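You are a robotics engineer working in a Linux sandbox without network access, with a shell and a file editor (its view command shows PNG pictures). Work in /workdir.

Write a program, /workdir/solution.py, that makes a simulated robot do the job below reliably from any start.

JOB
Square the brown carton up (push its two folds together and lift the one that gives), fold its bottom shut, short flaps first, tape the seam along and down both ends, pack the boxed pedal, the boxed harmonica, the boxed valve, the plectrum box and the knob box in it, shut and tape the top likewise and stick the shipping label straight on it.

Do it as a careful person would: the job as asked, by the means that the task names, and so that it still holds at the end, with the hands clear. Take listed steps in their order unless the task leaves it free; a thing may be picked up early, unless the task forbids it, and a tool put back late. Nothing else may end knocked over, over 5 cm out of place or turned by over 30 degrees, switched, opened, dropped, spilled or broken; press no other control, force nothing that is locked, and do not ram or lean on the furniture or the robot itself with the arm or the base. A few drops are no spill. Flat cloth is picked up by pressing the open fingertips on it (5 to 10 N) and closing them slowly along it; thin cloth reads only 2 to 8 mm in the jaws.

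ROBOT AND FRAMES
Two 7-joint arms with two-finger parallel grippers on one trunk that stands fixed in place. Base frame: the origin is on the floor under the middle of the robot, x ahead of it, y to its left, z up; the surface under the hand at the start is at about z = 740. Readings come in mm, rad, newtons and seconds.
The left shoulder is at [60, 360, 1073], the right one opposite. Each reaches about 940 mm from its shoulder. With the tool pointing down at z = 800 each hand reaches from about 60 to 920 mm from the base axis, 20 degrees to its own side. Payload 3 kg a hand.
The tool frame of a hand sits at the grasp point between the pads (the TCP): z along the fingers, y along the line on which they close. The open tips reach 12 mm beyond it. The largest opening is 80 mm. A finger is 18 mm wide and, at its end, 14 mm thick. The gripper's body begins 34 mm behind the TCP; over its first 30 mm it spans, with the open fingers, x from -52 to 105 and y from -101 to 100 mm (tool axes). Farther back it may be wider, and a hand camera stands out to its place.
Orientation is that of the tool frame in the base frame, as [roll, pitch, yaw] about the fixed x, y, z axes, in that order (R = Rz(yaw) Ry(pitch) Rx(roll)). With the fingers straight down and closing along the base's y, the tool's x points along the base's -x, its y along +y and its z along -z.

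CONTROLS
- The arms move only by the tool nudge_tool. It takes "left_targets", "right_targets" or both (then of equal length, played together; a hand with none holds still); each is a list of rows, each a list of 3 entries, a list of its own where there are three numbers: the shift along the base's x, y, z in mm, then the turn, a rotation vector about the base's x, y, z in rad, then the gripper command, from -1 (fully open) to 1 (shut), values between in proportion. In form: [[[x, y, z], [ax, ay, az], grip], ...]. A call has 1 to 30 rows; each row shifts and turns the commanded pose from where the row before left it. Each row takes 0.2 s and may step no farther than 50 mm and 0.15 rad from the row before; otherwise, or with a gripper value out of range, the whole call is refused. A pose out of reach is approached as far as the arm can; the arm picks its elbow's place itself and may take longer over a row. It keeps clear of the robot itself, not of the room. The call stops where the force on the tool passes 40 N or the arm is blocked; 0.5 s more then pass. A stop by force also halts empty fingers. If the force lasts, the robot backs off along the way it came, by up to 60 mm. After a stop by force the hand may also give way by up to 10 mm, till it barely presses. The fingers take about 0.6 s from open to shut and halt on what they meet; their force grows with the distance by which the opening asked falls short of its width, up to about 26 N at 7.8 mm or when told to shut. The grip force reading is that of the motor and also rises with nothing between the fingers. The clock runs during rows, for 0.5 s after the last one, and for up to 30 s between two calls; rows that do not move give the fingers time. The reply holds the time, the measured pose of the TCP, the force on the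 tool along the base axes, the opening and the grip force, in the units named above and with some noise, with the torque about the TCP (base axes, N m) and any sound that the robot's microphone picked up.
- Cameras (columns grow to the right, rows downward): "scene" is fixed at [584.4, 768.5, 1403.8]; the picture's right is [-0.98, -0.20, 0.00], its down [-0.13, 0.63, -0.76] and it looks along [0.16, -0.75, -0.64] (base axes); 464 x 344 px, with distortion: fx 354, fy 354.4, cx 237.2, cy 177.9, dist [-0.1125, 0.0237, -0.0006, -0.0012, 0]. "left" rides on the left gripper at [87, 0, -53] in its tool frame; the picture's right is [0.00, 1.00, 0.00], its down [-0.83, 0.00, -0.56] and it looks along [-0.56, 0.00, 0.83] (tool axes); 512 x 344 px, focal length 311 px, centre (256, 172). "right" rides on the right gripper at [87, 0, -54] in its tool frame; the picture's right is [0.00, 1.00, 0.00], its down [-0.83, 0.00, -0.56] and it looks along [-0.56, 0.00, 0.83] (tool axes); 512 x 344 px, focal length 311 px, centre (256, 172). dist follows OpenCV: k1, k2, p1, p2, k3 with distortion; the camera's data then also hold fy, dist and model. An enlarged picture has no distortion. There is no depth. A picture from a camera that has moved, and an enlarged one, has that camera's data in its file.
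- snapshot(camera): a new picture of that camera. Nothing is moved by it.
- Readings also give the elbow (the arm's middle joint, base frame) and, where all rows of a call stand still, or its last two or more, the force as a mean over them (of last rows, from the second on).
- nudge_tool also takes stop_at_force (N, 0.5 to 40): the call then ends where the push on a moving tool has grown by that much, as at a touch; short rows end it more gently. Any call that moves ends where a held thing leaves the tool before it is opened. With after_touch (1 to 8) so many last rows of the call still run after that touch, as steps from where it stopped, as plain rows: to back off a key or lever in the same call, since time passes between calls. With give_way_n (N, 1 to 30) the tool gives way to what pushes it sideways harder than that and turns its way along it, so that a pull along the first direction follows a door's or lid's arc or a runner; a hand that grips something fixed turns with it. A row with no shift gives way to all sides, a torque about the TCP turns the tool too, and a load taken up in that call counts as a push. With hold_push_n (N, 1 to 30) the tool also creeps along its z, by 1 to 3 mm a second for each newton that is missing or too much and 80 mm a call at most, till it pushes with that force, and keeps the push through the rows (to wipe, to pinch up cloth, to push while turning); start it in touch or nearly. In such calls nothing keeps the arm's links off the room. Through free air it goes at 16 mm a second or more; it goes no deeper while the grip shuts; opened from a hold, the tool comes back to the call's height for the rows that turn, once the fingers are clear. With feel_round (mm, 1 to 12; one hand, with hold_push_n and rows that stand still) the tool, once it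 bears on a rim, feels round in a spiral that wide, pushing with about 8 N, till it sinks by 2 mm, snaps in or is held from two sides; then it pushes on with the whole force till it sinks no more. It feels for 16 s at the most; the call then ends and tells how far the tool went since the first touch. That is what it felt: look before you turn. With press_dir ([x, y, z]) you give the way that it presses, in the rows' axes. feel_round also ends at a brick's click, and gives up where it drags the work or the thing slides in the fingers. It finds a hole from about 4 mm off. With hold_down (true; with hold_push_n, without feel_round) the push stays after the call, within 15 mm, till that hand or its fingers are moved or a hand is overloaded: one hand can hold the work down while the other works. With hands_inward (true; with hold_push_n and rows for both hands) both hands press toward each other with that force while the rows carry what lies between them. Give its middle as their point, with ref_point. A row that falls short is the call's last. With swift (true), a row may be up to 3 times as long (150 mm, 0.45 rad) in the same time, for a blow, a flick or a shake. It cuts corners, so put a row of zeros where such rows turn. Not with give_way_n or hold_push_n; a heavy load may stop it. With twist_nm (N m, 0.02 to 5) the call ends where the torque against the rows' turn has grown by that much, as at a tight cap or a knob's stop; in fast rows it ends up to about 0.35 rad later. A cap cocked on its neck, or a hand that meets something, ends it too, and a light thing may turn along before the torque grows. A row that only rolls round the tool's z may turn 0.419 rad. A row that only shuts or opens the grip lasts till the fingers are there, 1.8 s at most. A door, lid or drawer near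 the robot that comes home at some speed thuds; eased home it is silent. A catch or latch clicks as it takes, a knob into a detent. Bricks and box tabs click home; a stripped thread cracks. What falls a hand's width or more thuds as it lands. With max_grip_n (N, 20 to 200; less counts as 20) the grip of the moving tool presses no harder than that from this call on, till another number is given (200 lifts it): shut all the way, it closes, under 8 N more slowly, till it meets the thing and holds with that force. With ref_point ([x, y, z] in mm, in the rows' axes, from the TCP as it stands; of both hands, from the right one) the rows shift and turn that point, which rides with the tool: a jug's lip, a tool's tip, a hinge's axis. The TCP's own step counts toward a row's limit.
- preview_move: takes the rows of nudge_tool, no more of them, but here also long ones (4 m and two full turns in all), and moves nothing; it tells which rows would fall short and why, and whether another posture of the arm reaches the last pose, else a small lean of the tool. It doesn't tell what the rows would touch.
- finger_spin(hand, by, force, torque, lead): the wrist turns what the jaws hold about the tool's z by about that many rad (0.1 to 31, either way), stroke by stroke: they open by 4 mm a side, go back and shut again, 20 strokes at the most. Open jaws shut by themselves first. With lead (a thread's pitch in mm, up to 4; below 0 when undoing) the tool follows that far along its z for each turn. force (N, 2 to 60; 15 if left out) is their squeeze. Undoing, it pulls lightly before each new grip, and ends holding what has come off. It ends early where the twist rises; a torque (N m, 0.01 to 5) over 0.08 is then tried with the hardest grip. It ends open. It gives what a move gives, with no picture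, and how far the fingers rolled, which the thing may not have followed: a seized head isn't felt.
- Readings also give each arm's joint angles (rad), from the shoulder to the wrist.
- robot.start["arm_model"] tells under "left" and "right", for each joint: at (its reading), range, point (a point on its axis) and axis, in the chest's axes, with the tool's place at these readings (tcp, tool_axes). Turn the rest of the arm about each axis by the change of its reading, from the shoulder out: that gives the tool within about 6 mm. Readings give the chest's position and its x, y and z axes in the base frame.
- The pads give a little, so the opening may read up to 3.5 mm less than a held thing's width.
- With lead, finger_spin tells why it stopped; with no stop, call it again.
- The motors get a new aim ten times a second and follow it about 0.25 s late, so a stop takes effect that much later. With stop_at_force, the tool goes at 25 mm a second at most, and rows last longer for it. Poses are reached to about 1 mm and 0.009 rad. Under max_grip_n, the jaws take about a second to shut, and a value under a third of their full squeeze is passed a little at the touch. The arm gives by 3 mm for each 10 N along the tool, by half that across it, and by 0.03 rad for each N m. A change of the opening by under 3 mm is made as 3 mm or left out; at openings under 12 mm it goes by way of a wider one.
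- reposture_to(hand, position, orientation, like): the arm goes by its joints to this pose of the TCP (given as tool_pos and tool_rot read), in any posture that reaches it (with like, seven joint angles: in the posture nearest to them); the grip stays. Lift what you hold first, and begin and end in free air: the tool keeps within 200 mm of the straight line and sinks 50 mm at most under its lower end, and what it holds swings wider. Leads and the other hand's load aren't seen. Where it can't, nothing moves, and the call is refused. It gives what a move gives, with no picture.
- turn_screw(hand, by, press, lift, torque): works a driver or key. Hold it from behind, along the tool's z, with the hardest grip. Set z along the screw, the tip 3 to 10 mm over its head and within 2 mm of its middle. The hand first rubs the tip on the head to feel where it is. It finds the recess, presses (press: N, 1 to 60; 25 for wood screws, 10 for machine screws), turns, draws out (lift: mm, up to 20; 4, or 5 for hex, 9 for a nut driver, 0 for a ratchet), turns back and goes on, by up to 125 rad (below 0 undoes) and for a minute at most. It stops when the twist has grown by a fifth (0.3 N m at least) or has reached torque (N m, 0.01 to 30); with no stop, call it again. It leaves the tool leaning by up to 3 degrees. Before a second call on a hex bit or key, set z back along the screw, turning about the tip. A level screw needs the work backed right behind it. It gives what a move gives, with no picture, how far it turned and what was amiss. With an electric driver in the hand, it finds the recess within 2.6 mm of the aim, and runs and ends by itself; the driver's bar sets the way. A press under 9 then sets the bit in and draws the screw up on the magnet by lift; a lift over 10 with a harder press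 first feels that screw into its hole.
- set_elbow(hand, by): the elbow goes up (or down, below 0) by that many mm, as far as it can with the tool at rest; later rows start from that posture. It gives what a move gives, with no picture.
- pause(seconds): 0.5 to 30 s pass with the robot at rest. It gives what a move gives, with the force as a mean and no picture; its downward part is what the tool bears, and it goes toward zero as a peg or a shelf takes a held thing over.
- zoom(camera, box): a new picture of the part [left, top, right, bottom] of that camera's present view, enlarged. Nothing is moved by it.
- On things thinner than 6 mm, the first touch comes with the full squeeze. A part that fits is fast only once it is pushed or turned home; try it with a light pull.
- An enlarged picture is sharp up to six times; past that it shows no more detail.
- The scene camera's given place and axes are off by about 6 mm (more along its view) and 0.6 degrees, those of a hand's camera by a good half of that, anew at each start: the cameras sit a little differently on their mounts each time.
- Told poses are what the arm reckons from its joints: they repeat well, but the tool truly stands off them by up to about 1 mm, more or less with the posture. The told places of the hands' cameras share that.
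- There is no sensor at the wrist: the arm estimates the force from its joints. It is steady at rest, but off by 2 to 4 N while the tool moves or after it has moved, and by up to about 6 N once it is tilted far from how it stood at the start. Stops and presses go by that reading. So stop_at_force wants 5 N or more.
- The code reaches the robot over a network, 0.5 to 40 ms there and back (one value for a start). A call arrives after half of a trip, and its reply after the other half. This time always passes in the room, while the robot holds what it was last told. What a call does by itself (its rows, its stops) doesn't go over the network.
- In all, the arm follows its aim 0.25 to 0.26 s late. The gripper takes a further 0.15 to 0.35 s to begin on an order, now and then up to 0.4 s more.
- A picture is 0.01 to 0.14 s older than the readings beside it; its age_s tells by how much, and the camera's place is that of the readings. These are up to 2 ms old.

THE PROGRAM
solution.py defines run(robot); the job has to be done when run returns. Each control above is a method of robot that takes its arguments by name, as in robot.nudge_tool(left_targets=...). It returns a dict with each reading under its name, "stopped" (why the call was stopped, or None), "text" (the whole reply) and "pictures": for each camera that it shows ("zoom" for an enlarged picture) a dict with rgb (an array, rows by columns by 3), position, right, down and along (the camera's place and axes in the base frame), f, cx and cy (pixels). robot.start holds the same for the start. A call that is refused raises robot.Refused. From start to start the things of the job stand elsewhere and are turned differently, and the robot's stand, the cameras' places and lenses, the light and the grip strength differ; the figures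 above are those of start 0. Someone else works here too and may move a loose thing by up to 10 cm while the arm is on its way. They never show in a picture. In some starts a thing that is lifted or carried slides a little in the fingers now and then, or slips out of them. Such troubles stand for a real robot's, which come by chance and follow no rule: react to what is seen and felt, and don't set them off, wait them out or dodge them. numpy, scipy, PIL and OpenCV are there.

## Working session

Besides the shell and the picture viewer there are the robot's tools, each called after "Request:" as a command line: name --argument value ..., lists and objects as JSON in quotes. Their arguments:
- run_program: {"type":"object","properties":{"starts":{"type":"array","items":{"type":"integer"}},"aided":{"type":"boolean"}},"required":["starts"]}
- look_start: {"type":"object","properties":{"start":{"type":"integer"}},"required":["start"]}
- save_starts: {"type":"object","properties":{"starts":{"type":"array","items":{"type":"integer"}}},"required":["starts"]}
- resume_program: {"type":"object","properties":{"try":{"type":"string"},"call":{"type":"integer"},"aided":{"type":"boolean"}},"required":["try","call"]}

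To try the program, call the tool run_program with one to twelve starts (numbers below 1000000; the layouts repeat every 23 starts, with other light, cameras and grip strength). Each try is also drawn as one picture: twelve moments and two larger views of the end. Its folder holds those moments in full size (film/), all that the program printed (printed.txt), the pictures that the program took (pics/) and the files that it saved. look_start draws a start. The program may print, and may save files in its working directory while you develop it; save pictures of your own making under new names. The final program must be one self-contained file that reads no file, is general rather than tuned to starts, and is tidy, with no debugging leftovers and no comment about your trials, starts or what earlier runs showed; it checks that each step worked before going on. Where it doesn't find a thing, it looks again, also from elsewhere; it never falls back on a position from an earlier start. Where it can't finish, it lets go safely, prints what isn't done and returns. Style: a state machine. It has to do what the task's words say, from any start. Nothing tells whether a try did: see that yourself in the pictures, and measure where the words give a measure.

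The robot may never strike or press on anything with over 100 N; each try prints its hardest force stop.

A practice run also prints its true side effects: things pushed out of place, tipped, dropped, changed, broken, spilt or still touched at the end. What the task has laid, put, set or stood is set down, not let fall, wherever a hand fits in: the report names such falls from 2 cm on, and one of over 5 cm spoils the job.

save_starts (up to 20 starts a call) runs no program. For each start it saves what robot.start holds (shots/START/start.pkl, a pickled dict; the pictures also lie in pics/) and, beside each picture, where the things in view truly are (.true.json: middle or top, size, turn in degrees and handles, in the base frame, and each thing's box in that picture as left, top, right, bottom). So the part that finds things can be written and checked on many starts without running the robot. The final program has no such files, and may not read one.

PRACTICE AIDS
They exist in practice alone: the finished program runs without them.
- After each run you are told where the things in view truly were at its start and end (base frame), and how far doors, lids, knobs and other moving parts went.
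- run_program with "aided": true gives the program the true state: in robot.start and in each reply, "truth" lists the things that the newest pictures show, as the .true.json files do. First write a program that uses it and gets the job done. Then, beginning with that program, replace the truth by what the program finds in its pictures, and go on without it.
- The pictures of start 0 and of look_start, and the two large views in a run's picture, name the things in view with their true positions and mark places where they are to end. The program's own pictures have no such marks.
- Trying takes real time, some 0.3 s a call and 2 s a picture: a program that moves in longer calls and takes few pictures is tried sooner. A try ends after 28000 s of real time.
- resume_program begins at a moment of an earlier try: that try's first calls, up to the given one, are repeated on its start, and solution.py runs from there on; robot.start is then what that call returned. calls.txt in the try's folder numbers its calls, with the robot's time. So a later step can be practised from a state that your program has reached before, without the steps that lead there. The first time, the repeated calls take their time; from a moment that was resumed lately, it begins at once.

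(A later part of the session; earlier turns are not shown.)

```bash
cd /workdir; wc -l src/*; cat src/p5_job.py | sed -n 1,330p
```

```text
   70 src/p1_geometry.py
  117 src/p2_vision.py
  209 src/p3_arms.py
  590 src/p4_things.py
  935 src/p5_job.py
 1921 total
# ---------------------------------------------------------------------------- poses of the hands

def pointing(way, lean, camera):
    """Fingers down, leaning by lean toward way; the camera is on the side given."""
    return frame(way * sind(lean) - Z * cosd(lean), x=camera)


def touching(hand, point, normal, axes):
    """Shut fingertips on a point of a surface that has this normal."""
    for _ in range(3):
        aim = Aim(point - axes @ vec(9 * np.clip(-normal @ axes[:, 0] / 0.15, -1, 1), 0, 12), axes, 0)
        axes = leaned(hand, aim).axes
    return aim


def clamping(point, turn, half, spin):
    """Both hands' fingertips on the walls that stand half to either side of point, spun about that line."""
    way = vec(sind(spin), 0, -cosd(spin))
    return both(lambda hand, side: Aim(point + turn @ Y * side * (half + 13.6),
                                       turn @ frame(way * sind(12) - side * Y * cosd(12), x=-way), 40))


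def shifted(stage, shift):
    """A stage with each hand moved by shift(side)."""
    return {hand: leaned(hand, aim.moved(shift(SIDE[hand]))) for hand, aim in stage.items()}


def raised(stage, height):
    return shifted(stage, lambda side: height * Z)


def gun_grip(gun, roll=0):
    """The right hand on the handle of the gun that lies at this pose."""
    return Aim(placed(GUN_GRIP, gun), rot(Z, gun[2]) @ rot(X, -roll) @ rot(Y, -GUN_SLANT) @ DOWN, 50)


def goods_grip(block, height, bench, flap):
    """The left hand on a block, at about this height over its top, and the width held.

    It leans as the arm's reach demands, the bench on its left and the carton's flap on its right, whose upper
    corners are given. A small block may be taken by either pair of sides, and be drawn away from the bench
    by the closing fingers.
    """
    top, floor, small, options = block.top(), block.corners()[:, 2].min(), block.size[0] < 50, []
    for axis, drawn in itertools.product((0, 1), (0, 6, 12)) if small else [(0, 0)]:
        along, width = unit(block.axes[:, axis] * vec(1, 1, 0)), block.size[1 - axis]
        along *= np.sign(along @ vec(0.4, 1, 0))
        across, opening = np.cross(Z, along), width + 14 + 2 * drawn
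        middle = block.centre - drawn * np.sign(across.sum()) * across
        for pitch, roll in itertools.product(range(0, 46, 3), range(-26, 27)):
            axes = rot(along, roll) @ pointing(along, pitch, along)
            tips = np.abs(axes[2]) @ (9, opening / 2 + 14, 12)      # how far the open fingers reach under the TCP
            aim = Aim(vec(*middle[:2], max(top + height - 6 * sind(abs(roll)), floor + 2 + tips)), axes, opening)
            bite = top - aim.at[2] + np.abs(axes[2]) @ (4, -width / 2, 12)
            outside = aim.at + HAND @ axes.T
            gap = min(((outside - bench) * vec(-1, -1, 1)).max(1).min(), (outside - flap).max(1).min(),
                      outside[:, 2].min() - BOARD_LEVEL)
            if bite > 5 and in_reach("left", aim, 702):
                cost = abs(roll) + abs(pitch - 18) / 2 + 4 * axis + drawn / 2 + 3 * max(0, 10 - gap) + 3 * max(0, 10 - bite)
                options.append((cost, aim, width))
    if not options:
        raise Setback("it lies out of reach")
    return min(options, key=lambda option: option[0])[1:]


def label_grip(tip, forward, pitch):
    """The right hand with its fingertips at tip, pointing forward and down, one finger over the other.

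    It is slewed in the plane of its pads, which lifts its camera over the bench on the right.
    """
    axes = frame(forward * cosd(pitch) - Z * sind(pitch), x=np.cross(forward, Z)) @ rot(Y, 20)
    return Aim(tip - 12 * axes[:, 2], axes)


# ---------------------------------------------------------------------------- the job

class Job:
    """The state machine. Each state is a method that does one step, checks it, and returns the next state."""

    TRIES = 4

    def __init__(self, robot):
        self.arms = Arms(robot)
        self.eyes = Eyes(self.arms)
        self.flat = vec(690, 0, 0)          # poses (x, y, yaw) as last seen
        self.board = self.gun = self.gun_place = self.label = None
        self.edge = self.left_end = None    # of the table
        self.carton = None
        self.roller = ROLLER
        self.fallen = None                  # the gun, when it does not lie as it should
        self.packed = {}                    # blocks in the carton, by item
        self.held = None                    # item in the left hand, and where it was taken from
        self.places = []                    # where the next item is to be looked for
        self.to_do = ["square the carton", "stand the carton on end", "fold the bottom", "tape the bottom",
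                      "turn the carton upright", *(f"pack the {item.name}" for item in GOODS),
                      "fold the top", "tape the top", "stick the label on"]

    def run(self):
        state, tries = self.survey, Counter()
        tidying = self.tidy_gun, self.rescue_gun, self.topple_gun, self.drag_gun, self.lay_gun
        while state:
            key = state, self.to_do[0]
            tries[key] += 1
            if tries[key] > self.TRIES * (3 if state in (self.pick, *tidying[:2]) else 1):
                if state not in tidying or self.next_step() != self.take_label:
                    break
                state = self.take_label
            try:
                state = state()
            except (Setback, self.arms.robot.Refused) as trouble:
                print(f"{state.__name__}: {trouble}")
                state = self.recover(state)
        self.let_go()
        print("Not done: " + ", ".join(self.to_do) if self.to_do else "The carton is packed, taped and labelled.")

    def done(self, step):
        if step in self.to_do:
            self.to_do.remove(step)

    def owe(self, step):
        if step not in self.to_do:
            self.to_do.append(step)

    def next_step(self):
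        """The state that begins the first step that is still to do."""
        states = {"stand": self.stand, "fold": self.spread_long, "tape": self.take_gun, "turn": self.turn_upright,
                  "pack": self.spread_long, "stick": self.take_label, "put": self.tidy_gun}
        return states[self.to_do[0].split()[0]] if self.to_do else None

    @property
    def end(self):
        return "top" if self.carton.stance == "upright" else "bottom"

    def back_off(self):
        for hand in SIDE:
            self.arms.resync(hand)
            aim = self.arms.aim[hand]
            if aim.at[2] < 1000:
                self.arms.move(hand, aim.backed(15), aim.backed(15).moved(60 * Z), step=15, strict=False)

    def recover(self, state):
        """Get the hands clear after a setback, and choose the state that tries again."""
        self.back_off()
        if self.holds_gun():
            self.arms.park("left")
            return self.return_gun
        if self.held and self.arms.pose("left").opening > 15:
            return self.put_back
        self.held = None
        self.arms.park()
        return {self.align: self.overbend if self.carton else self.align, self.square: self.align,
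                self.fold_short: self.spread_long, self.fold_long: self.spread_long, self.take_gun: self.tidy_gun,
                self.tape: self.check_tape, self.return_gun: self.check_tape, self.topple_gun: self.rescue_gun,
                self.drag_gun: self.rescue_gun, self.lay_gun: self.rescue_gun, self.stow: self.pick,
                self.put_back: self.pick, self.take_label: self.press_label, self.stick_label: self.press_label,
                self.press_label: self.take_label}.get(state, state)

    def let_go(self):
        try:
            if self.holds_gun():
                self.return_gun()
            if self.held:
                self.put_back()
        except (Setback, self.arms.robot.Refused):
            self.back_off()
        self.arms.park()

    def see_carton(self, **expected):
        self.arms.park("right")
        self.carton = self.eyes.carton(replace(self.carton, **expected))
        return self.carton

    def off_board(self, points):
        """How far the nearest of these points is from the goods board."""
        return (np.abs((points - vec(*self.board[:2], 0)) @ rot(Z, self.board[2]))[..., :2] - (155, 85)).max(-1).min()

    def room(self, points):
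        """How far the nearest of these points is from the goods board or the gun's roll."""
        return min(self.off_board(points), np.linalg.norm(points[:, :2] - self.gun[:2], axis=1).min() - 55)

    def work_place(self, stance):
        """Where the carton has to stand for the gun to reach both its ends."""
        x = min(self.edge + 150, 662 if stance == "upright" else 675)
        return Carton(x, self.lane(78.5), -8, stance)

    def lane(self, half):
        """Where along y a carton this wide keeps off the gun, and the wrist that clamps it off the bench on the left."""
        return float(np.clip(-15, self.gun_place[1] + 190, self.left_end - 335 - half))

    # ------------------------------------------------------------------------ squaring

    def survey(self):
        arms, eyes = self.arms, self.eyes
        arms.park()
        self.flat = eyes.calibrate("left", eyes.flat(self.flat))
        self.board, (self.edge, self.left_end, _) = eyes.board(self.flat)
        arms.park("left")
        self.flat = eyes.calibrate("right", self.flat)
        self.gun = eyes.gun(self.flat + vec(60, -260, 0))
        self.label = eyes.label(self.gun + vec(-30, -170, 0), 330)
        if self.gun_place is None:
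            places = [self.gun + vec(x, y, 0) for x in range(-40, 41, 4) for y in range(0, 41, 4) if math.hypot(x, y) < 42]
            self.gun_place = max(places, key=lambda pose: min(self.gap(gun_grip(pose).outside()), 6)
                                 - 0.05 * math.dist(pose, self.gun) - 0.02 * pose[1])
        arms.park("right")
        return self.align

    def align(self):
        """Slide the flat carton to lie square with the table's edge, with room for a finger at each fold."""
        arms = self.arms
        needs = np.vstack([flat_outline(25)[:, 0], vec((-34, 209, 0), (34, 209, 0), (-34, -209, 0), (-6, -209, 0))])
        goal = max((vec(self.edge + x, (self.gun[1] + self.board[1]) / 2 + y, 0)
                    for x in range(135, 156, 10) for y in range(-70, 40, 2)),
                   key=lambda pose: min(self.room(placed(needs, pose)), 12) - 0.02 * math.dist(pose[:2], self.flat[:2]))
        self.flat = self.eyes.flat(self.flat)
        if (self.room(placed(needs, self.flat)) > min(self.room(placed(needs, goal)) - 2, 4)
                and 130 < self.flat[0] - self.edge < 162 and abs(self.flat[2]) < 5):
            return self.square

        def pressing(pose, heights):
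            return both(lambda hand, side: Aim(placed(vec(0, 115 * side, heights[hand]), pose),
                                               rot(Z, pose[2]) @ pointing(X, 8, side * Y), 0))

        heights = dict.fromkeys(SIDE, 772)
        arms.go(raised(pressing(self.flat, heights), 120), pressing(self.flat, heights), step=30)
        for hand in SIDE:
            if not arms.shift(hand, -20 * Z, step=3, stop_at_force=6):
                raise Setback("the flat carton is not under the fingers")
            heights[hand] = arms.pose(hand).at[2] - 3
        arms.go(pressing(self.flat, heights), pressing(goal, heights), step=6, turn=2, strict=False)
        arms.go(raised(pressing(goal, heights), 150), step=25)
        arms.park("right")
        self.flat = goal
        return self.align

    def square(self):
        """Push the two folds together and lift the right one, which gives."""
        def spot(left, ahead, up):
            return Aim(placed(vec(ahead, 75 + left, TABLE + up), self.flat))

        def lifting(angle, squeeze):
            return {"left": spot(118 - squeeze, 0, 15),
                    "right": spot(squeeze - 119 - 150 * cosd(angle), -20, 11.75 + 150 * sind(angle))}

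        arms, turn = self.arms, rot(Z, self.flat[2])
        beside = {"left": Aim(spot(125, 0, 15).at, turn @ pointing(-Y, 8, Y), 40),
                  "right": Aim(spot(-275, -20, 17).at, turn @ pointing(X, 15, -Y), 0)}
        arms.go(raised(beside, 130), raised(beside, 25), step=30)
        if arms.go(beside, step=5, stop_at_force=8):
            arms.go(raised(beside, 130))
            return self.survey
        arms.go(lifting(2, 14), step=2.5)
        arms.go(lifting(10, 14), step=2)
        arms.go(*map(lifting, (15, 20, 25, 30, 40, 50, 60), (10, 6, 3, 1, 0, 0, 0)), step=8)
        arms.pause(8)
        arms.move("right", *(lifting(*step)["right"] for step in ((50, 0), (40, -2), (30, -8), (25, -25))), step=10)
        arms.go({"left": spot(140, 0, 200), "right": spot(-290, -20, 200)})
        self.carton = Carton(*placed(vec(0, 5, 0), self.flat)[:2], self.flat[2], "lying", skew=64)
        return self.overbend

    def overbend(self):
        """Hold the lowest flap down and bend the corners past square, so that they spring back to it."""
        try:
            arms, carton = self.arms, self.see_carton()
        except Setback:
            return self.align
        if carton.skew < 6:
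            self.done("square the carton")
            return self.tidy_gun
        ahead, left = -carton.near, carton.left

        def spot(leftward, forward, up):
            return vec(carton.x, carton.y, TABLE + up) + (leftward + 76.75 * sind(carton.skew)) * left + forward * ahead

        def pushing(angle):
            if angle <= 90:
                return Aim(spot(-121 - 150 * cosd(angle), -10, 7 + 150 * sind(angle)), frame(-Z, x=-left), 0)
            return Aim(spot(-110 - 140 * cosd(angle) - 15 * sind(angle), -10, 3.5 + 140 * sind(angle) - 15 * cosd(angle)),
                       pointing(left, (angle - 80) / 2, -left), 0)

        angle, flat_hand = 90 - carton.skew, pointing(ahead, 60, -ahead)
        start = pushing(angle).moved(-18 * left)
        arms.go({"left": Aim(spot(60, -220, 200), frame(-Z, x=-ahead), 0), "right": start.moved(70 * Z - 60 * left)})
        arms.move("left", Aim(spot(-40, -190, 80), flat_hand), Aim(spot(-40, -160, 32)))
        try:
            arms.move("left", Aim(spot(-40, -118, 26)))
            if not arms.shift("left", -22 * Z, step=3, stop_at_force=6):
                raise Setback("the lowest flap is not under the fingers")
            arms.shift("left", -6 * Z, step=3)
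            arms.move("right", start.moved(40 * Z), start, step=20)
            for angles in ([*np.arange(angle, 90, 10), 90], [100, 110, 120, 130, 140]):
                arms.move("right", *map(pushing, angles), step=10, strict=False)
            arms.pause(12)
            arms.move("right", *map(pushing, (130, 120, 110, 100, 90, 80)), pushing(75).moved(70 * Z - 30 * left), step=15)
        finally:
            arms.move("left", Aim(spot(-40, -122, 30)), Aim(spot(-40, -190, 60)),
                      Aim(spot(0, -230, 200), frame(-Z, x=-ahead)))
        x, y, _ = spot(0, 0, 0)
        self.carton = replace(carton, x=x, y=y, skew=-2)
        return self.overbend

    # ------------------------------------------------------------------------ turning the carton

    def tumble(self, half, spin, point, yaw, goal, goal_yaw, height):
        """Clamp the carton at point, tip it a quarter turn away from the robot, and set that point down at goal."""
        def hands(where, turn, gap=-4.5):
            return clamping(where, turn, half + gap, spin)

        arms, first, last = self.arms, rot(Z, yaw), rot(Z, goal_yaw) @ rot(Y, 90)
        if arms.aim["right"].at[2] > 1000:
            arms.go(hands(point + 160 * Z, first, 45))
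        arms.go(hands(point, first, 22), step=25)
        loose = arms.force("left") - arms.force("right")
        arms.go(hands(point, first), step=4, wait=2)
        if (arms.force("left") - arms.force("right") - loose) @ first @ Y < 6:
            arms.go(hands(point, first, 30), hands(point + 160 * Z, first, 45), step=20)
            raise Setback("the carton is not between the hands")
        middle = vec((point[0] + goal[0]) / 2, goal[1], height)
        arms.go(hands(point + 12 * Z, first), hands(vec(*point[:2], height), first), hands(middle, np.eye(3)),
                step=10, turn=2.3)
        arms.go(*(hands(middle, rot(Y, angle)) for angle in range(10, 91, 10)), turn=4)
        arms.go(hands(goal + 30 * Z, last), hands(goal, last), step=8, turn=2.3)
        arms.go(hands(goal, last, 22), step=6)
        return hands(goal + 190 * Z, last, 45), hands(goal + 200 * Z, rot(Y, spin - 45), 60)

    def stand(self):
        """Stand the carton on its upper flaps, so that its bottom is up."""
        carton = self.see_carton()
        self.arms.park()
        point = vec(carton.x, carton.y, TABLE + 118.5) + 15 * carton.near - 40 * sind(carton.skew) * carton.left
```

```bash
cd /workdir; sed -n 330,640p src/p5_job.py
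```

```text
        point = vec(carton.x, carton.y, TABLE + 118.5) + 15 * carton.near - 40 * sind(carton.skew) * carton.left
        x, y = self.edge + 145, self.lane(113.5)
        self.arms.go(*self.tumble(113.5, 42, point, carton.yaw, vec(x + 40, y, TABLE + 141), 0, 930))
        self.carton = Carton(x, y, -90, "bottom up")
        return self.turn

    def turn(self):
        """Carry the carton by one short flap to its work place, with the seam toward the robot."""
        arms, carton, goal = self.arms, self.see_carton(), self.work_place(self.carton.stance)
        self.done("turn the carton upright" if self.end == "top" else "stand the carton on end")
        if math.dist((carton.x, carton.y), (goal.x, goal.y)) < 12 and abs(carton.yaw - goal.yaw) < 3.5:
            return self.spread_long

        def pinching(share, lift, opening=None):
            x, y, yaw = np.add((1 - share) * vec(carton.x, carton.y, carton.yaw), share * vec(goal.x, goal.y, goal.yaw))
            now = replace(carton, x=x, y=y, yaw=yaw)
            return Aim(now.on_flap(now.near, carton.flaps[0], 55, 0) + lift * Z, frame(-Z, x=now.left), opening)

        arms.move("left", pinching(0, 90, 44), pinching(0, 45))
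        if arms.move("left", pinching(0, 0), step=5, stop_at_force=8) or not 0.8 < arms.grip("left", 0) < 8:
            arms.grip("left", 44)
            raise Setback("the short flap is not between the fingers")
        arms.move("left", pinching(0, 8), *(pinching(share, 12) for share in np.linspace(0, 1, 12)), pinching(1, 0), step=10)
        arms.grip("left", 30)
        arms.shift("left", 80 * Z)
        self.carton = replace(goal, flaps=carton.flaps)
        return self.turn

    def turn_upright(self):
        """Tip the carton over its far end, and once more, onto its taped bottom."""
        carton, goal = self.see_carton(), self.work_place("upright")
        self.arms.park()
        x = goal.x + 35
        self.tumble(78.5, 45, carton.point(30, 0, -37), carton.yaw, vec(x, goal.y, TABLE + 143), 0, 952)
        self.arms.go(*self.tumble(78.5, 85, vec(x - 52, goal.y, TABLE + 158.5), 0,
                                  goal.point(-45, 0, -8), goal.yaw, 935))
        self.carton = goal
        return self.turn

    # ------------------------------------------------------------------------ flaps

    def spread(self, axis, angles, farthest, axes_at):
        """Bend two opposite flaps outward, both at once so that the carton stays where it is."""
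        arms, carton = self.arms, self.carton

        def hands(angle):
            def aim(hand, side):
                outward = side * axis
                return touching(hand, carton.on_flap(outward, angle, 62, -2),
                                -outward * cosd(angle) - Z * sind(angle), axes_at(hand, outward, angle))
            return both(aim)

        first = max(angles) + 8
        arms.go(shifted(hands(first), lambda side: 70 * Z + 130 * side * carton.left), raised(hands(first), 60))
        arms.go(hands(first), step=20)
        arms.go(*map(hands, np.linspace(first, farthest, 10)), step=8)
        arms.pause(12)
        arms.go(raised(hands(farthest * 0.62), 20), step=15)
        arms.go(raised(hands(farthest * 0.62), 90), step=20)
        arms.go(shifted(hands(farthest * 0.62), lambda side: 130 * Z + 150 * side * carton.left))

    def spread_long(self):
        carton = self.see_carton()
        if max(carton.flaps[2:]) < -28:
            return self.spread_short if self.end == "top" and len(self.packed) < len(GOODS) else self.fold_short
        if max(carton.flaps[2:]) > 25:      # they are being folded, and no longer let the fingers in
            return self.fold_long
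        self.arms.park("left")
        self.spread(carton.left, carton.flaps[2:], -95,
                    lambda hand, outward, angle: pointing(-outward, np.interp(angle, (-40, 0), (7, 14)), outward))
        self.carton = replace(carton, flaps=carton.flaps[:2] + (-55, -55))
        return self.spread_long

    def spread_short(self):
        carton = self.see_carton()
        if max(carton.flaps[:2]) < -32:
            return self.pick
        if max(carton.flaps[:2]) > 25:
            raise Setback("the short flaps do not let the fingers in")

        def axes_at(hand, outward, angle):
            lean = np.interp(angle, (-40, 4), (0, 0.14)) * (hand == "left")
            return frame(-Z - lean * outward - 0.36 * SIDE[hand] * carton.left, x=outward)

        self.arms.park("left")
        self.spread(carton.near, carton.flaps[:2], -68, axes_at)
        self.carton = replace(carton, flaps=(-40, -40) + carton.flaps[2:])
        return self.spread_short

    def folding(self, axis, angle, radius, leans, apart=0):
        """Both hands on the outside of two opposite flaps; spread flaps are taken by their free edges.

        The wrists lean away from the flaps by leans, and each toward its own side by apart.
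        """
        def aim(hand, side):
            outward = side * axis
            axes = rot(self.carton.near, side * apart) @ pointing(-outward, leans[hand], outward)
            if angle < 0:
                return touching(hand, self.carton.on_flap(outward, angle, 75, 2) - 20 * Z, outward, axes)
            return touching(hand, self.carton.on_flap(outward, angle, radius, 2),
                            outward * cosd(angle) + Z * sind(angle), axes)
        return both(aim)

    def fold_short(self):
        """Bend the short flaps well past level, so that they spring back to lie under the long ones."""
        arms, carton = self.arms, self.carton

        def hands(angle):
            return self.folding(carton.near, angle, np.interp(angle, (40, 100, 146), (55, 31, 29)),
                                {"left": np.interp(angle, (-14, 0, 60), (0, 8, 25)),
                                 "right": np.interp(angle, (-14, 0, 60), (0, 5, 14))},
                                np.interp(angle, (90, 146), (14, 2)))

        first = min(carton.flaps[:2]) - 6
        outside = shifted(hands(first), lambda side: 8 * side * carton.near)
        arms.park("left")
        over = carton.rim + 100 - outside["left"].at[2]
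        arms.go(shifted(outside, lambda side: over * Z + 120 * side * carton.left), raised(outside, over))
        arms.go(outside, step=20)
        arms.go(*map(hands, np.linspace(first, 146, math.ceil((146 - first) / 10) + 1)), step=6)
        for _ in range(3):
            arms.go({hand: arms.aim[hand].moved(aim.at - arms.pose(hand).at) for hand, aim in hands(146).items()},
                    step=3, wait=5)
        arms.pause(18)
        arms.go(raised(hands(130), 30), raised(hands(70), 55), step=15)
        arms.go(shifted(hands(70), lambda side: 100 * Z + 150 * side * carton.left))
        if min(self.see_carton(flaps=(88, 88) + carton.flaps[2:]).flaps[:2]) < 83:
            return self.fold_short
        return self.fold_long

    def fold_long(self):
        arms, carton = self.arms, self.carton

        def hands(angle):
            share = np.clip(angle / 60, 0, 1)
            stage = self.folding(carton.left, angle, np.interp(angle, (20, 88), (55, 40)), dict.fromkeys(SIDE, 17 * share))
            return shifted(stage, lambda side: 22 * side * share * carton.near)

        first = min(carton.flaps[2:]) - 8
        outside = shifted(hands(first), lambda side: 10 * side * carton.left)
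        arms.park("left")
        arms.go(raised(outside, 90))
        arms.go(outside, step=20)
        for angles in (np.linspace(first, max(first, 35), 9), np.linspace(max(first, 35), 88, 8)):
            arms.go(*map(hands, angles), step=7)
            if max(math.dist(arms.pose(hand).at, arms.aim[hand].at) for hand in SIDE) > 11:
                arms.go(raised(hands(angles[0]), 30), step=15)
                raise Setback("the long flaps catch on the short ones")
        arms.pause(12)
        arms.go(shifted(hands(88), lambda side: 100 * Z + 25 * side * carton.left), step=15)
        if sum(self.see_carton(flaps=AJAR).flaps[2:]) < 72:
            return self.fold_long
        self.done(f"fold the {self.end}")
        return self.take_gun

    # ------------------------------------------------------------------------ tape

    def holds_gun(self):
        return self.arms.aim["right"].opening == 0 and 17 < self.arms.pose("right").opening < 30

    def gap(self, points):
        """How far these points keep off the table, the bench on the right, the feeder, its label and the carton."""
        blocks = [Block(placed(vec(ahead, 0, TABLE), self.label), rot(Z, self.label[2]), size)
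                  for ahead, size in ((26, (120, 118, 150)), (0, (114, 76, 150)))]
        blocks.append(Block(vec(self.edge, self.left_end - 1308, TABLE), np.eye(3), (700, 600, 2 * (BENCH_LEVEL - TABLE))))
        blocks += [self.carton.bounds()] if self.carton else []
        return min(points[:, 2].min() - TABLE, *(block.gap(points) for block in blocks))

    def can_slide(self, points, pivot, move):
        """Whether these points can be moved by (x, y, yaw about the pivot) without meeting anything."""
        pivot = vec(pivot[0], pivot[1], 0)
        least = min(self.gap(points), 3) - 0.5
        return all(self.gap(placed(points - pivot, pivot + share * move)) > least for share in np.linspace(1, 0.1, 7))

    def grasp_gun(self, grip):
        """Put the fingers round the handle, slide them up against the roll, and shut them."""
        arms, ahead = self.arms, rot(Z, self.gun[2]) @ X
        behind = grip.moved(-9 * ahead)
        arms.move("right", behind.backed(110), replace(behind.backed(60), opening=80), step=30)
        if not self.eyes.gun_lies_at(self.gun):
            raise Setback("the tape gun has been moved")
        self.owe("put the tape gun back")
        arms.move("right", behind.backed(50), wait=3)
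        if not arms.move("right", behind, step=5, stop_at_force=8):
            arms.move("right", Aim(opening=28), wait=5, strict=False)
            arms.move("right", Aim(grip.at + 4 * ahead), step=2, strict=False)
            if 19 < arms.grip("right", 0) < 27:
                return
        arms.grip("right", 50)
        raise Setback("the gun's handle is not between the fingers")

    def release_gun(self, grip):
        arms = self.arms
        arms.move("right", replace(grip, opening=0).moved(25 * Z), step=25)
        arms.move("right", replace(grip, opening=0).moved(-8 * Z), step=3, stop_at_force=8)
        arms.grip("right", 50)
        arms.move("right", grip.backed(40), grip.backed(40).moved(80 * Z), step=15)

    def tidy_gun(self):
        """See that the gun lies at its place, and far enough from the feeder to be taken there."""
        self.arms.park("left")
        try:
            self.gun = self.eyes.gun(self.gun)
        except Setback:
            return self.rescue_gun
        goal, wanted = self.gun_place, "tape the top" in self.to_do
        astray = math.dist(self.gun[:2], goal[:2]) > 7 or abs(wrapped(self.gun[2] - goal[2], 360)) > 8
        if not astray and (self.gap(gun_grip(self.gun).outside()) > 0 or not wanted):
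            self.done("put the tape gun back")
            return self.next_step()
        for roll in sorted(range(-24, 25, 4), key=abs) if abs(self.gun[2]) < 60 else ():
            grip = gun_grip(self.gun, roll)
            load = np.vstack([grip.outside(), placed(GUN_SHAPE + 770 * Z, self.gun)])
            if self.can_take(grip) and self.can_slide(load, self.gun, goal - self.gun):
                self.grasp_gun(grip)
                self.arms.move("right", *(replace(gun_grip(pose, roll), opening=0).moved(15 * Z) for pose in (self.gun, goal)),
                               step=15, turn=4)
                self.gun = goal
                self.release_gun(gun_grip(goal))
                return self.tidy_gun
        return self.rescue_gun

    def gun_held(self, roller, yaw, slope, roll):
        """The right hand such that the roller is at this point; with slope and roll 0 the gun lies on its plate."""
        axes = rot(Z, yaw) @ rot(Y, slope) @ rot(X, roll) @ rot(Y, -GUN_SLANT) @ DOWN
        return Aim(roller - axes @ self.roller, axes, 0)

    def gun_at(self, near, up, slope, left=0):
        """The right hand such that the gun is upright, with its roller at this point from the carton's top."""
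        return self.gun_held(self.carton.point(near, left, up + 1.5), self.carton.yaw, slope, 90)

    def gun_swing(self, near, slope):
        """Aims from over the gun's place to where it is upright beside the carton, with the roller kept low."""
        grip, carton = gun_grip(self.gun), self.carton
        ends = (np.r_[grip.at + grip.axes @ ROLLER + 55 * Z, self.gun[2], 0, 0],
                np.r_[carton.point(near, -205, 820 - carton.rim), carton.yaw, slope, 90])
        return [self.gun_held(values[:3], *values[3:]) for values in np.linspace(*ends, 6)]

    def take_gun(self):
        self.see_carton()
        self.arms.park("left")
        self.gun = self.eyes.gun(self.gun)
        grip = gun_grip(self.gun)
        if self.gap(grip.outside()) <= 0 or abs(self.gun[2]) > 35:
            return self.tidy_gun
        self.grasp_gun(grip)
        self.roller = ROLLER
        return self.tape

    def feel(self, aim_at, values, normal, force):
        """Step the roller through the values until it pushes with this force, or pries the jaws; returns that value."""
        arms = self.arms
        arms.move("right", aim_at(values[0]), step=4)
        arms.settle("right")
        rest, opening = arms.force("right"), arms.pose("right").opening
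        for value in values[1:]:
            arms.move("right", aim_at(value), wait=2)
            if (arms.force("right") - rest) @ normal >= force or arms.pose("right").opening > opening + 0.3:
                return value
        raise Setback("the roller does not meet the carton")

    def tape(self):
        """Hold the long flaps shut with the left hand; roll the tape up the far end, along the seam and down the near end."""
        arms, carton, gun = self.arms, self.carton, self.gun_at
        slit = 37.5 * (sind(carton.flaps[3]) - sind(carton.flaps[2]))      # midway between the flaps' edges
        arms.move("left", Aim(carton.point(60, slit, 130), pointing(-carton.near, 12, carton.near), 78),
                  Aim(carton.point(60, slit, 76)))
        arms.move("left", Aim(carton.point(60, slit / 2, 42)), Aim(carton.point(60, 0, 17), opening=60),
                  Aim(carton.point(60, 0, 9)), step=4)
        arms.hold_down("left", 24)
        if arms.pose("left").at[2] > carton.rim + 18.5:
            raise Setback("the long flaps do not come down level")

        arms.move("right", *self.gun_swing(-130, 55), gun(-145, -74, 80, -130), gun(-145, -74, 80), step=25)
        far = self.feel(lambda near: gun(near, -74, 80), [-135, *np.arange(-126, -100, 2)], -carton.near, 7)
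        arms.move("right", gun(far + 2, -74, 80), gun(far + 5, -4, 80), step=6)
        arms.move("right", gun(far - 8, 6, 82), gun(-118, 22, 90), gun(-103, 26, 90), step=4)
        top = self.feel(lambda up: gun(-103, up, 90), [22, *np.arange(19, 0, -1.5)], Z, 7)
        self.roller = self.roller - (top - 8.8) * vec(cosd(GUN_SLANT), 0, -sind(GUN_SLANT))
        arms.move("right", gun(-50, 8.5, 85), step=5)
        forearm_roll = arms.reply["right_joint angles"][4]
        if forearm_roll < 1:        # with the elbow this low, the wrist would wind up to its stop along the seam
            arms.raise_elbow("right", 110 * (1.2 - forearm_roll))

        arms.lift_off("left")
        arms.move("left", Aim(carton.point(60, 130, 80)), Aim(carton.point(-20, 130, 70), pointing(-carton.left, 38, carton.left), 0),
                  Aim(carton.point(-20, 64, 35)), Aim(carton.point(-20, 62, 19)), step=30)
        arms.hold_down("left", 22, press_dir=[0, 0, -1])
        arms.move("right", gun(30, 7.5, 55), gun(90, 3.5, 27), gun(106, 3.5, 25), step=6)
        corner = [gun(113.5 + 19 * sind(angle), 15 * cosd(angle), 25) for angle in (0, 30, 60, 90)]
        arms.move("right", gun(108, 13, 25), *corner, gun(134, -8, 13), step=4)
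        near = self.feel(lambda near: gun(near, -8, 13), [131, *np.arange(128, 108, -1)], carton.near, 6.5)
        arms.move("right", gun(near - 1, -8, 13), gun(near - 2, -74, 13), step=5)

        arms.heard = ""
        arms.move("right", gun(near + 6, -74, 15), gun(near + 10, -74, 40), gun(near + 25, -74, 48), gun(205, -72, 48), step=5, turn=3)
        for pull in range(220, 290, 15):
            arms.move("right", gun(pull, -72, 48), step=5)
            if "snap" in arms.heard:
                break
        self.carton = replace(carton, flaps=SHUT)
        arms.move("right", gun(150, -72, 70, -135), self.gun_swing(-110, 60)[-1], step=30)
        arms.lift_off("left")
        arms.park("left")
        return self.return_gun

    def return_gun(self):
        arms = self.arms
        grip = gun_grip(self.gun)
        grip = grip.moved(grip.axes @ (ROLLER - self.roller))
        now = arms.aim["right"]
```

```bash
cd /workdir; sed -n 640,935p src/p5_job.py
```

```text
        now = arms.aim["right"]
        if now.axes[2, 2] > -0.7:
            roller = now.at + now.axes @ self.roller - self.carton.point(0, 0, 0)
            if roller @ self.carton.left > -125:
                up = max(roller[2], 45 if self.carton.shut else 85)
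                arms.move("right", now.moved((up - roller[2]) * Z), self.gun_at(-110, up, 60, -205), step=25)
            arms.move("right", *self.gun_swing(-110, 60)[::-1], step=25)
        arms.settle("right")
        self.release_gun(grip)
        arms.park("right")
        return self.check_tape

    def check_tape(self):
        if min(self.see_carton(flaps=SHUT).flaps[2:]) > 75:
            self.carton = replace(self.carton, flaps=SHUT)
            seam, *tails = self.eyes.tape_cover(self.carton)
            if seam > 0.9 and min(tails) > 0.65:
                self.done(f"tape the {self.end}")
        return self.tidy_gun

    # ------------------------------------------------------------------------ a gun that has fallen

    def can_take(self, aim, margin=4.5):
        """Whether the right hand can get to an aim along its fingers, and keep this far off everything."""
        return (in_reach("right", aim) and -1.15 < swing_and_twist("right", aim.axes)[3] < 3.6
                and all(self.gap(aim.backed(back).outside()) > margin for back in (0, 50, 100)))

    def come_to(self, aim, back):
        """Bring the right hand from above to stand back mm short of an aim."""
        high = leaned("right", aim.backed(120))
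        high = leaned("right", high.moved(max(0, 1050 - high.at[2]) * Z))
        self.arms.move("right", high, aim.backed(120), aim.backed(back), step=30)

    def tail_grip(self):
        """The right hand on the very end of the fallen gun's handle, if it can get there."""
        gun = self.fallen
        way = unit(gun.axes[:, 0] * vec(1, 1, 0))
        for pitch, roll, side in sorted(itertools.product(range(-40, 41, 10), range(-18, 19, 6), (-1, 1)),
                                        key=lambda lean: abs(lean[0]) + 2 * abs(lean[1])):
            aim = Aim(gun.placed(GUN_TAIL + 17 * X), rot(way, roll) @ pointing(way, pitch, side * way), 46)
            if self.can_take(aim) and replace(gun, size=(160, 130, 54)).gap(aim.outside()) > 5:
                return aim
        return None

    def rescue_gun(self):
        """Find the gun, however it lies, and choose what brings it nearer to lying on its plate at its place."""
        self.owe("put the tape gun back")
        self.see_carton()
        self.arms.park("left")
        self.fallen = self.eyes.fallen_gun(self.gun_place)
        if abs(self.fallen.axes[2, 2]) < 0.7:
            return self.topple_gun
        return self.lay_gun if self.tail_grip() else self.drag_gun

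    def topple_gun(self):
        """Tip a gun that stands on edge over, onto its plate if there is room; the fingers rise lest it only slide."""
        arms, gun = self.arms, self.fallen
        for margin, way in itertools.product((5, -10), np.outer((-1, 1), unit(gun.axes[:, 2] * vec(1, 1, 0)))):
            lying = gun.placed(GUN_SHAPE) * vec(1, 1, 0) + 100 * way + 770 * Z
            if self.gap(lying) < margin - 5 or not self.edge + 30 < lying[:, 0].mean() < 875 - 4 * margin:
                continue
            for lean, bearing, camera in itertools.product((0, 18, 36), range(0, 360, 45), range(0, 360, 45)):
                axes = pointing(rot(Z, bearing) @ way, lean, rot(Z, camera) @ way)
                aim = Aim(gun.centre + 10 * Z - (36 + np.abs(way @ axes) @ (9, 14, 12)) * way - 12 * axes[:, 2], axes, 0)
                stroke = aim.moved(38 * way + 33 * Z), aim.moved(95 * way + 52 * Z)
                if self.can_take(aim, margin) and self.can_take(stroke[-1]):
                    self.come_to(aim, 70)
                    arms.move("right", aim, step=5, stop_at_force=8)
                    arms.move("right", *stroke, step=4, stop_at_force=12)
                    arms.move("right", arms.aim["right"].backed(120))
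                    return self.rescue_gun
        raise Setback("there is no room to lay the gun over")

    def drag_gun(self):
        """Press two fingertips on the gun's roll, and slide it so that its tail comes to lie in the open."""
        def cost(move):
            middle, tail = gun.centre + move * vec(1, 1, 0), gun.centre + placed(gun.axes @ GUN_TAIL, move)
            return (abs(tail[1] - home[1]) + max(0, tail[0] - 800) + 3 * max(0, self.edge + 90 - middle[0])
                    + 0.4 * math.dist(middle[:2], home[:2]) + 0.3 * abs(move[2]))

        arms, gun, home = self.arms, self.fallen, self.gun_place
        away = gun.centre - shoulder("right")
        ways = [rot(Z, turn) @ unit(away * vec(1, 1, 0)) for turn in sorted(range(-90, 91, 15), key=abs)]
        tries = (pointing(way, lean, side * way) for lean in (0, 10, 20, 33, 45) for way in ways
                 for side in ((-1, 1) if lean < 25 else (1,)))
        aim = next(filter(self.can_take, (Aim(gun.centre + 27 * Z - 12 * axes[:, 2], axes, 76) for axes in tries)), None)
        if not aim:
            raise Setback("the gun lies out of reach")
        load = np.vstack([aim.outside(), gun.placed(GUN_SHAPE)])
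        moves = vec(*itertools.product(range(-140, 141, 20), range(-140, 141, 20), range(-30, 31, 10)))
        for move in sorted(moves, key=cost):
            end = Aim(aim.at + move * vec(1, 1, 0), rot(Z, move[2]) @ aim.axes, 76)
            if self.can_take(end) and self.can_slide(load, gun.centre, move):
                break
        self.come_to(aim.moved(25 * Z), 0)
        if not arms.move("right", aim.moved(-15 * Z), step=3, stop_at_force=6):
            raise Setback("the gun is not under the fingers")
        arms.hold_down("right", 16, press_dir=[0, 0, -1])
        arms.move("right", replace(end, at=arms.aim["right"].at + end.at - aim.at), step=8, turn=2, strict=False,
                  hold_push_n=16, press_dir=[0, 0, -1])
        arms.lift_off("right", 25)
        arms.move("right", arms.aim["right"].backed(100))
        return self.rescue_gun

    def lay_gun(self):
        """Lift the gun by its tail till it hangs from the fingers, and lay it down at its place from its nose on."""
        arms, grip, gun = self.arms, self.tail_grip(), self.fallen
        self.come_to(grip, 45)
        if arms.move("right", grip, step=5, stop_at_force=8) or not 19 < arms.grip("right", 0) < 27:
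            arms.grip("right", 46)
            raise Setback("the gun's tail is not between the fingers")
        way, ahead = unit(gun.axes[:, 0] * vec(1, 1, 0)), rot(Z, self.gun_place[2]) @ X
        camera = np.sign(grip.axes[:, 0] @ way) * np.sign(gun.axes[2, 2]) * ahead      # the hub is to face ahead
        tail = placed(GUN_TAIL + vec(10, 0, 767), self.gun_place)

        def laying(angle):
            return Aim(tail + 291 * ahead - 29 * Z + 294 * (cosd(angle) * Z - sind(angle) * ahead),
                       pointing(ahead, np.interp(angle, (30, 70), (48, 12)), camera))

        arms.move("right", *(leaned("right", replace(grip, opening=0).moved(along * way + up * Z))
                             for along, up in ((0, 30), (10, 120), (55, 230), (120, 340))), step=12, turn=3)
        aloft = vec(tail[0] + 120, tail[1] - 40, 1150)
        arms.move("right", Aim(aloft, pointing(way, 0, grip.axes[:, 0])), Aim(aloft, pointing(ahead, -8, camera)),
                  Aim(aloft, laying(12).axes), laying(12).moved(70 * Z), step=15, turn=5)
        arms.move("right", *map(laying, range(12, 83, 7)), step=8, turn=3)
        arms.touch_down("right", laying(84).moved(-6 * Z), 8)
        arms.grip("right", 46)
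        arms.lift_off("right", 120)
        self.gun = self.gun_place
        return self.tidy_gun

    # ------------------------------------------------------------------------ packing

    def holds(self, block):
        """Whether a block lies within the carton's walls."""
        offset = block.centre - self.carton.point(0, 0, 0)
        return abs(offset @ self.carton.near) < 105 and abs(offset @ self.carton.left) < 70 and offset[2] < 0

    def pick(self):
        """Find the next item; take it, unless it is in the carton already."""
        arms = self.arms
        item = next((item for item in GOODS if item not in self.packed), None)
        if not item:
            return self.spread_long
        carton = self.see_carton()
        block = self.eyes.goods(item, self.places + [vec(*self.board[:2], 770), carton.point(0, 0, -50)])
        if self.holds(block):
            return self.count_in(item, block)
        block = block.resting_on([BOARD_LEVEL if self.off_board(block.centre) < 0 else TABLE])
        grip, width = goods_grip(block, 2 if item is VALVE else -3, vec(self.edge + 222, self.left_end + 10, BENCH_LEVEL),
                                 carton.blocks()[2].corners().max(0))
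        self.places = [block.centre]
        arms.move("left", replace(grip, opening=80).backed(120), replace(grip, opening=80).backed(45), step=30)
        if not self.eyes.lies_at(item, block):
            raise Setback(f"the {item.name} has been moved")
        arms.move("left", grip.backed(25), wait=4)
        arms.move("left", grip, step=5, stop_at_force=8)
        if math.dist(arms.pose("left").at, grip.at) > 5 or not -5 < arms.grip("left", 0) - width < 10:
            arms.grip("left", grip.opening)
            raise Setback(f"the {item.name} is not between the fingers")
        self.held = item, block, grip, width
        return self.stow

    def count_in(self, item, block):
        self.packed[item] = block.resting_on([FLOOR_LEVEL, *(under.top() for under in self.packed.values())])
        self.places = []
        self.done(f"pack the {item.name}")
        return self.pick

    def planned_place(self, item):
        """Where (near, left) an item belongs in the stack."""
        middle = (self.packed[PEDAL].centre - self.carton.point(0, 0, 0)) @ self.carton.near if self.packed else -3
        return np.clip(middle, -9, 6) + PACKING[item][0], PACKING[item][1]

    def resting_place(self, item, size):
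        """Where (near, left) a block can lie safely on those before it, the height of its bed, and that under the fingers."""
        carton = self.carton

        def heights(near, left, half_near, half_left):
            grid = vec(*itertools.product(np.linspace(-half_near, half_near, 13), np.linspace(-half_left, half_left, 13)))
            spots = carton.point(near, left, 0) + grid @ vec(carton.near, carton.left)
            levels = [np.where(block.hides(spots * vec(1, 1, 0), spots + 100 * Z), block.top(), 0)
                      for block in self.packed.values()]
            return grid.astype(np.float32), np.max(levels + [np.full(len(grid), FLOOR_LEVEL)], axis=0)

        def cost(place):
            grid, levels = heights(*place, size[0] / 2 + 4, size[1] / 2)
            margin = cv2.pointPolygonTest(cv2.convexHull(grid[levels > levels.max() - 6]), (0, 0), True)
            top = levels.max() + size[2]
            swept = abs(place[0]) + size[0] / 2 - np.interp(top, (783, 809, 833), (55, 38, 31))
            return math.dist(place, wanted) + 3 * max(0, 7 - margin) + 4 * max(0, top - PACKING[item][2]) + 5 * max(0, swept)

        wanted = self.planned_place(item)
        place = min(itertools.product(range(-24, 25), range(wanted[1] - 4, wanted[1] + 5, 4)), key=cost)
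        return place, heights(*place, size[0] / 2, size[1] / 2)[1].max(), heights(*place, size[0] / 2 + 20, 12)[1].max()

    def stow(self):
        """Lower the held item onto its place, with the hand's body kept in the middle of the carton."""
        arms, carton = self.arms, self.carton
        item, block, grip, width = self.held
        size = width, block.size[0] + block.size[1] - width, block.size[2]
        (near, left), bed, beside = self.resting_place(item, size)
        hang = grip.at[2] - block.corners()[:, 2].min()

        def inside(near, z):
            roll = np.interp(near, (-18, -6, 8, 16), (-12, 0, 0, 7))
            return Aim(carton.point(near, left, z - carton.rim), rot(carton.left, roll) @ pointing(carton.left, 18, carton.left))

        self.places = [carton.point(0, 0, -50), block.centre]
        arms.shift("left", 30 * Z, step=10)
        arms.move("left", Aim(vec(min(grip.at[0], 750), grip.at[1], 955)), leaned("left", inside(0, 955)), inside(near, 875),
                  step=25)
        arms.move("left", inside(near, max(bed + hang, beside + 16, 777) + 14), step=10)
        arms.touch_down("left", inside(near, 775))
        if item is VALVE and beside > bed + 10:     # slide it onto the pedal, with the harmonica before it
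            near = np.clip(self.planned_place(item)[0], near - 12, near)
            arms.move("left", inside(near, arms.aim["left"].at[2] + 3), step=2)
            arms.touch_down("left", inside(near, 775))
        if arms.pose("left").opening < 15:
            raise Dropped(f"the {item.name} has left the fingers")
        set_down = abs(arms.pose("left").at[2] - hang - bed) < 7
        arms.grip("left", arms.pose("left").opening + 10)
        self.held = None
        arms.move("left", inside(near, 875), step=10)
        arms.move("left", leaned("left", inside(0, 955)))
        block = Block(carton.point(near, left, (bed if set_down else FLOOR_LEVEL) + size[2] / 2 - carton.rim),
                      rot(Z, carton.yaw), size)
        with contextlib.suppress(Setback):      # others may hide it
            block = self.eyes.goods(item, [block.centre])
        return self.count_in(item, block) if self.holds(block) else self.pick

    def put_back(self):
        arms, (_, block, grip, _) = self.arms, self.held
        holding = replace(grip, opening=0)
        arms.move("left", Aim(vec(*arms.aim["left"].at[:2], 960)), Aim(vec(min(grip.at[0], 750), grip.at[1], 960)),
                  holding.moved(25 * Z), step=25)
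        arms.move("left", holding.moved(-5 * Z), step=3, stop_at_force=6)
        arms.grip("left", grip.opening)
        self.held, self.places = None, [block.centre]
        arms.move("left", grip.backed(120))
        return self.spread_long

    # ------------------------------------------------------------------------ label

    def take_label(self):
        arms = self.arms
        self.see_carton()
        arms.park("left")
        self.label = self.eyes.label(self.label, 300)
        forward = rot(Z, self.label[2]) @ X
        grip = label_grip(vec(*self.label[:2], LABEL_LEVEL + 14) - 33 * forward, forward, 45)
        arms.move("right", replace(grip, opening=66).moved(90 * Z - 50 * forward), grip.moved(-50 * forward))
        arms.move("right", grip, step=10)
        arms.grip("right", 0)
        arms.move("right", grip.moved(20 * Z - 5 * forward), grip.moved(60 * Z - 10 * forward), grip.moved(130 * Z - 20 * forward), step=6)
        if self.eyes.label_lies_at(self.label):
            raise Setback("the label has stayed on its feeder")
        return self.stick_label

    def stick_label(self):
        """Lay the label down from its far end on, press it, and draw the fingers off its near end."""
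        arms, carton = self.arms, self.carton

        def laying(near, up, pitch):
            return label_grip(carton.point(near + 4.5, LABEL_ASIDE, up + 1.75), -carton.near, pitch)

        arms.reposture("right", laying(45, 1010 - carton.rim, 50).moved(-150 * carton.left), vec(0, 0.3, 0.5, 2, -1.4, 0.7, 0.2))
        arms.move("right", laying(45, 135, 45), step=25)
        arms.move("right", laying(5, 92, 35), step=10, wait=3)
        arms.move("right", laying(5, 68, 35), laying(14, 56, 40), laying(24, 38, 47), laying(27, 16, 59), step=4, wait=4)
        arms.move("right", replace(laying(27, 19, 59), opening=14), wait=4)
        arms.move("right", laying(55, 38, 55), step=4)
        arms.move("right", laying(100, 90, 55), step=8)
        arms.park()
        return self.press_label

    def press_label(self):
        arms, carton = self.arms, self.carton
        self.label = self.eyes.stuck_label(carton)
        turn = rot(Z, self.label[2])
        spots = [Aim(placed(vec(along, across, carton.rim + 14), self.label), turn @ pointing(-Y, 8, Y), 0)
                 for along in (44, 0, -44) for across in (20, -20)]
        arms.move("left", spots[0].moved(80 * Z))
        for spot in spots:
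            arms.move("left", spot.moved(10 * Z), step=15)
            arms.move("left", spot.moved(-3 * Z), step=3, wait=1, stop_at_force=15)
            arms.move("left", spot.moved(10 * Z), step=7)
        self.label = self.eyes.stuck_label(carton)
        if abs(wrapped(self.label[2] - carton.yaw, 180)) < 6:
            self.done("stick the label on")
            return self.next_step()
        return None


def run(robot):
    Job(robot).run()
```

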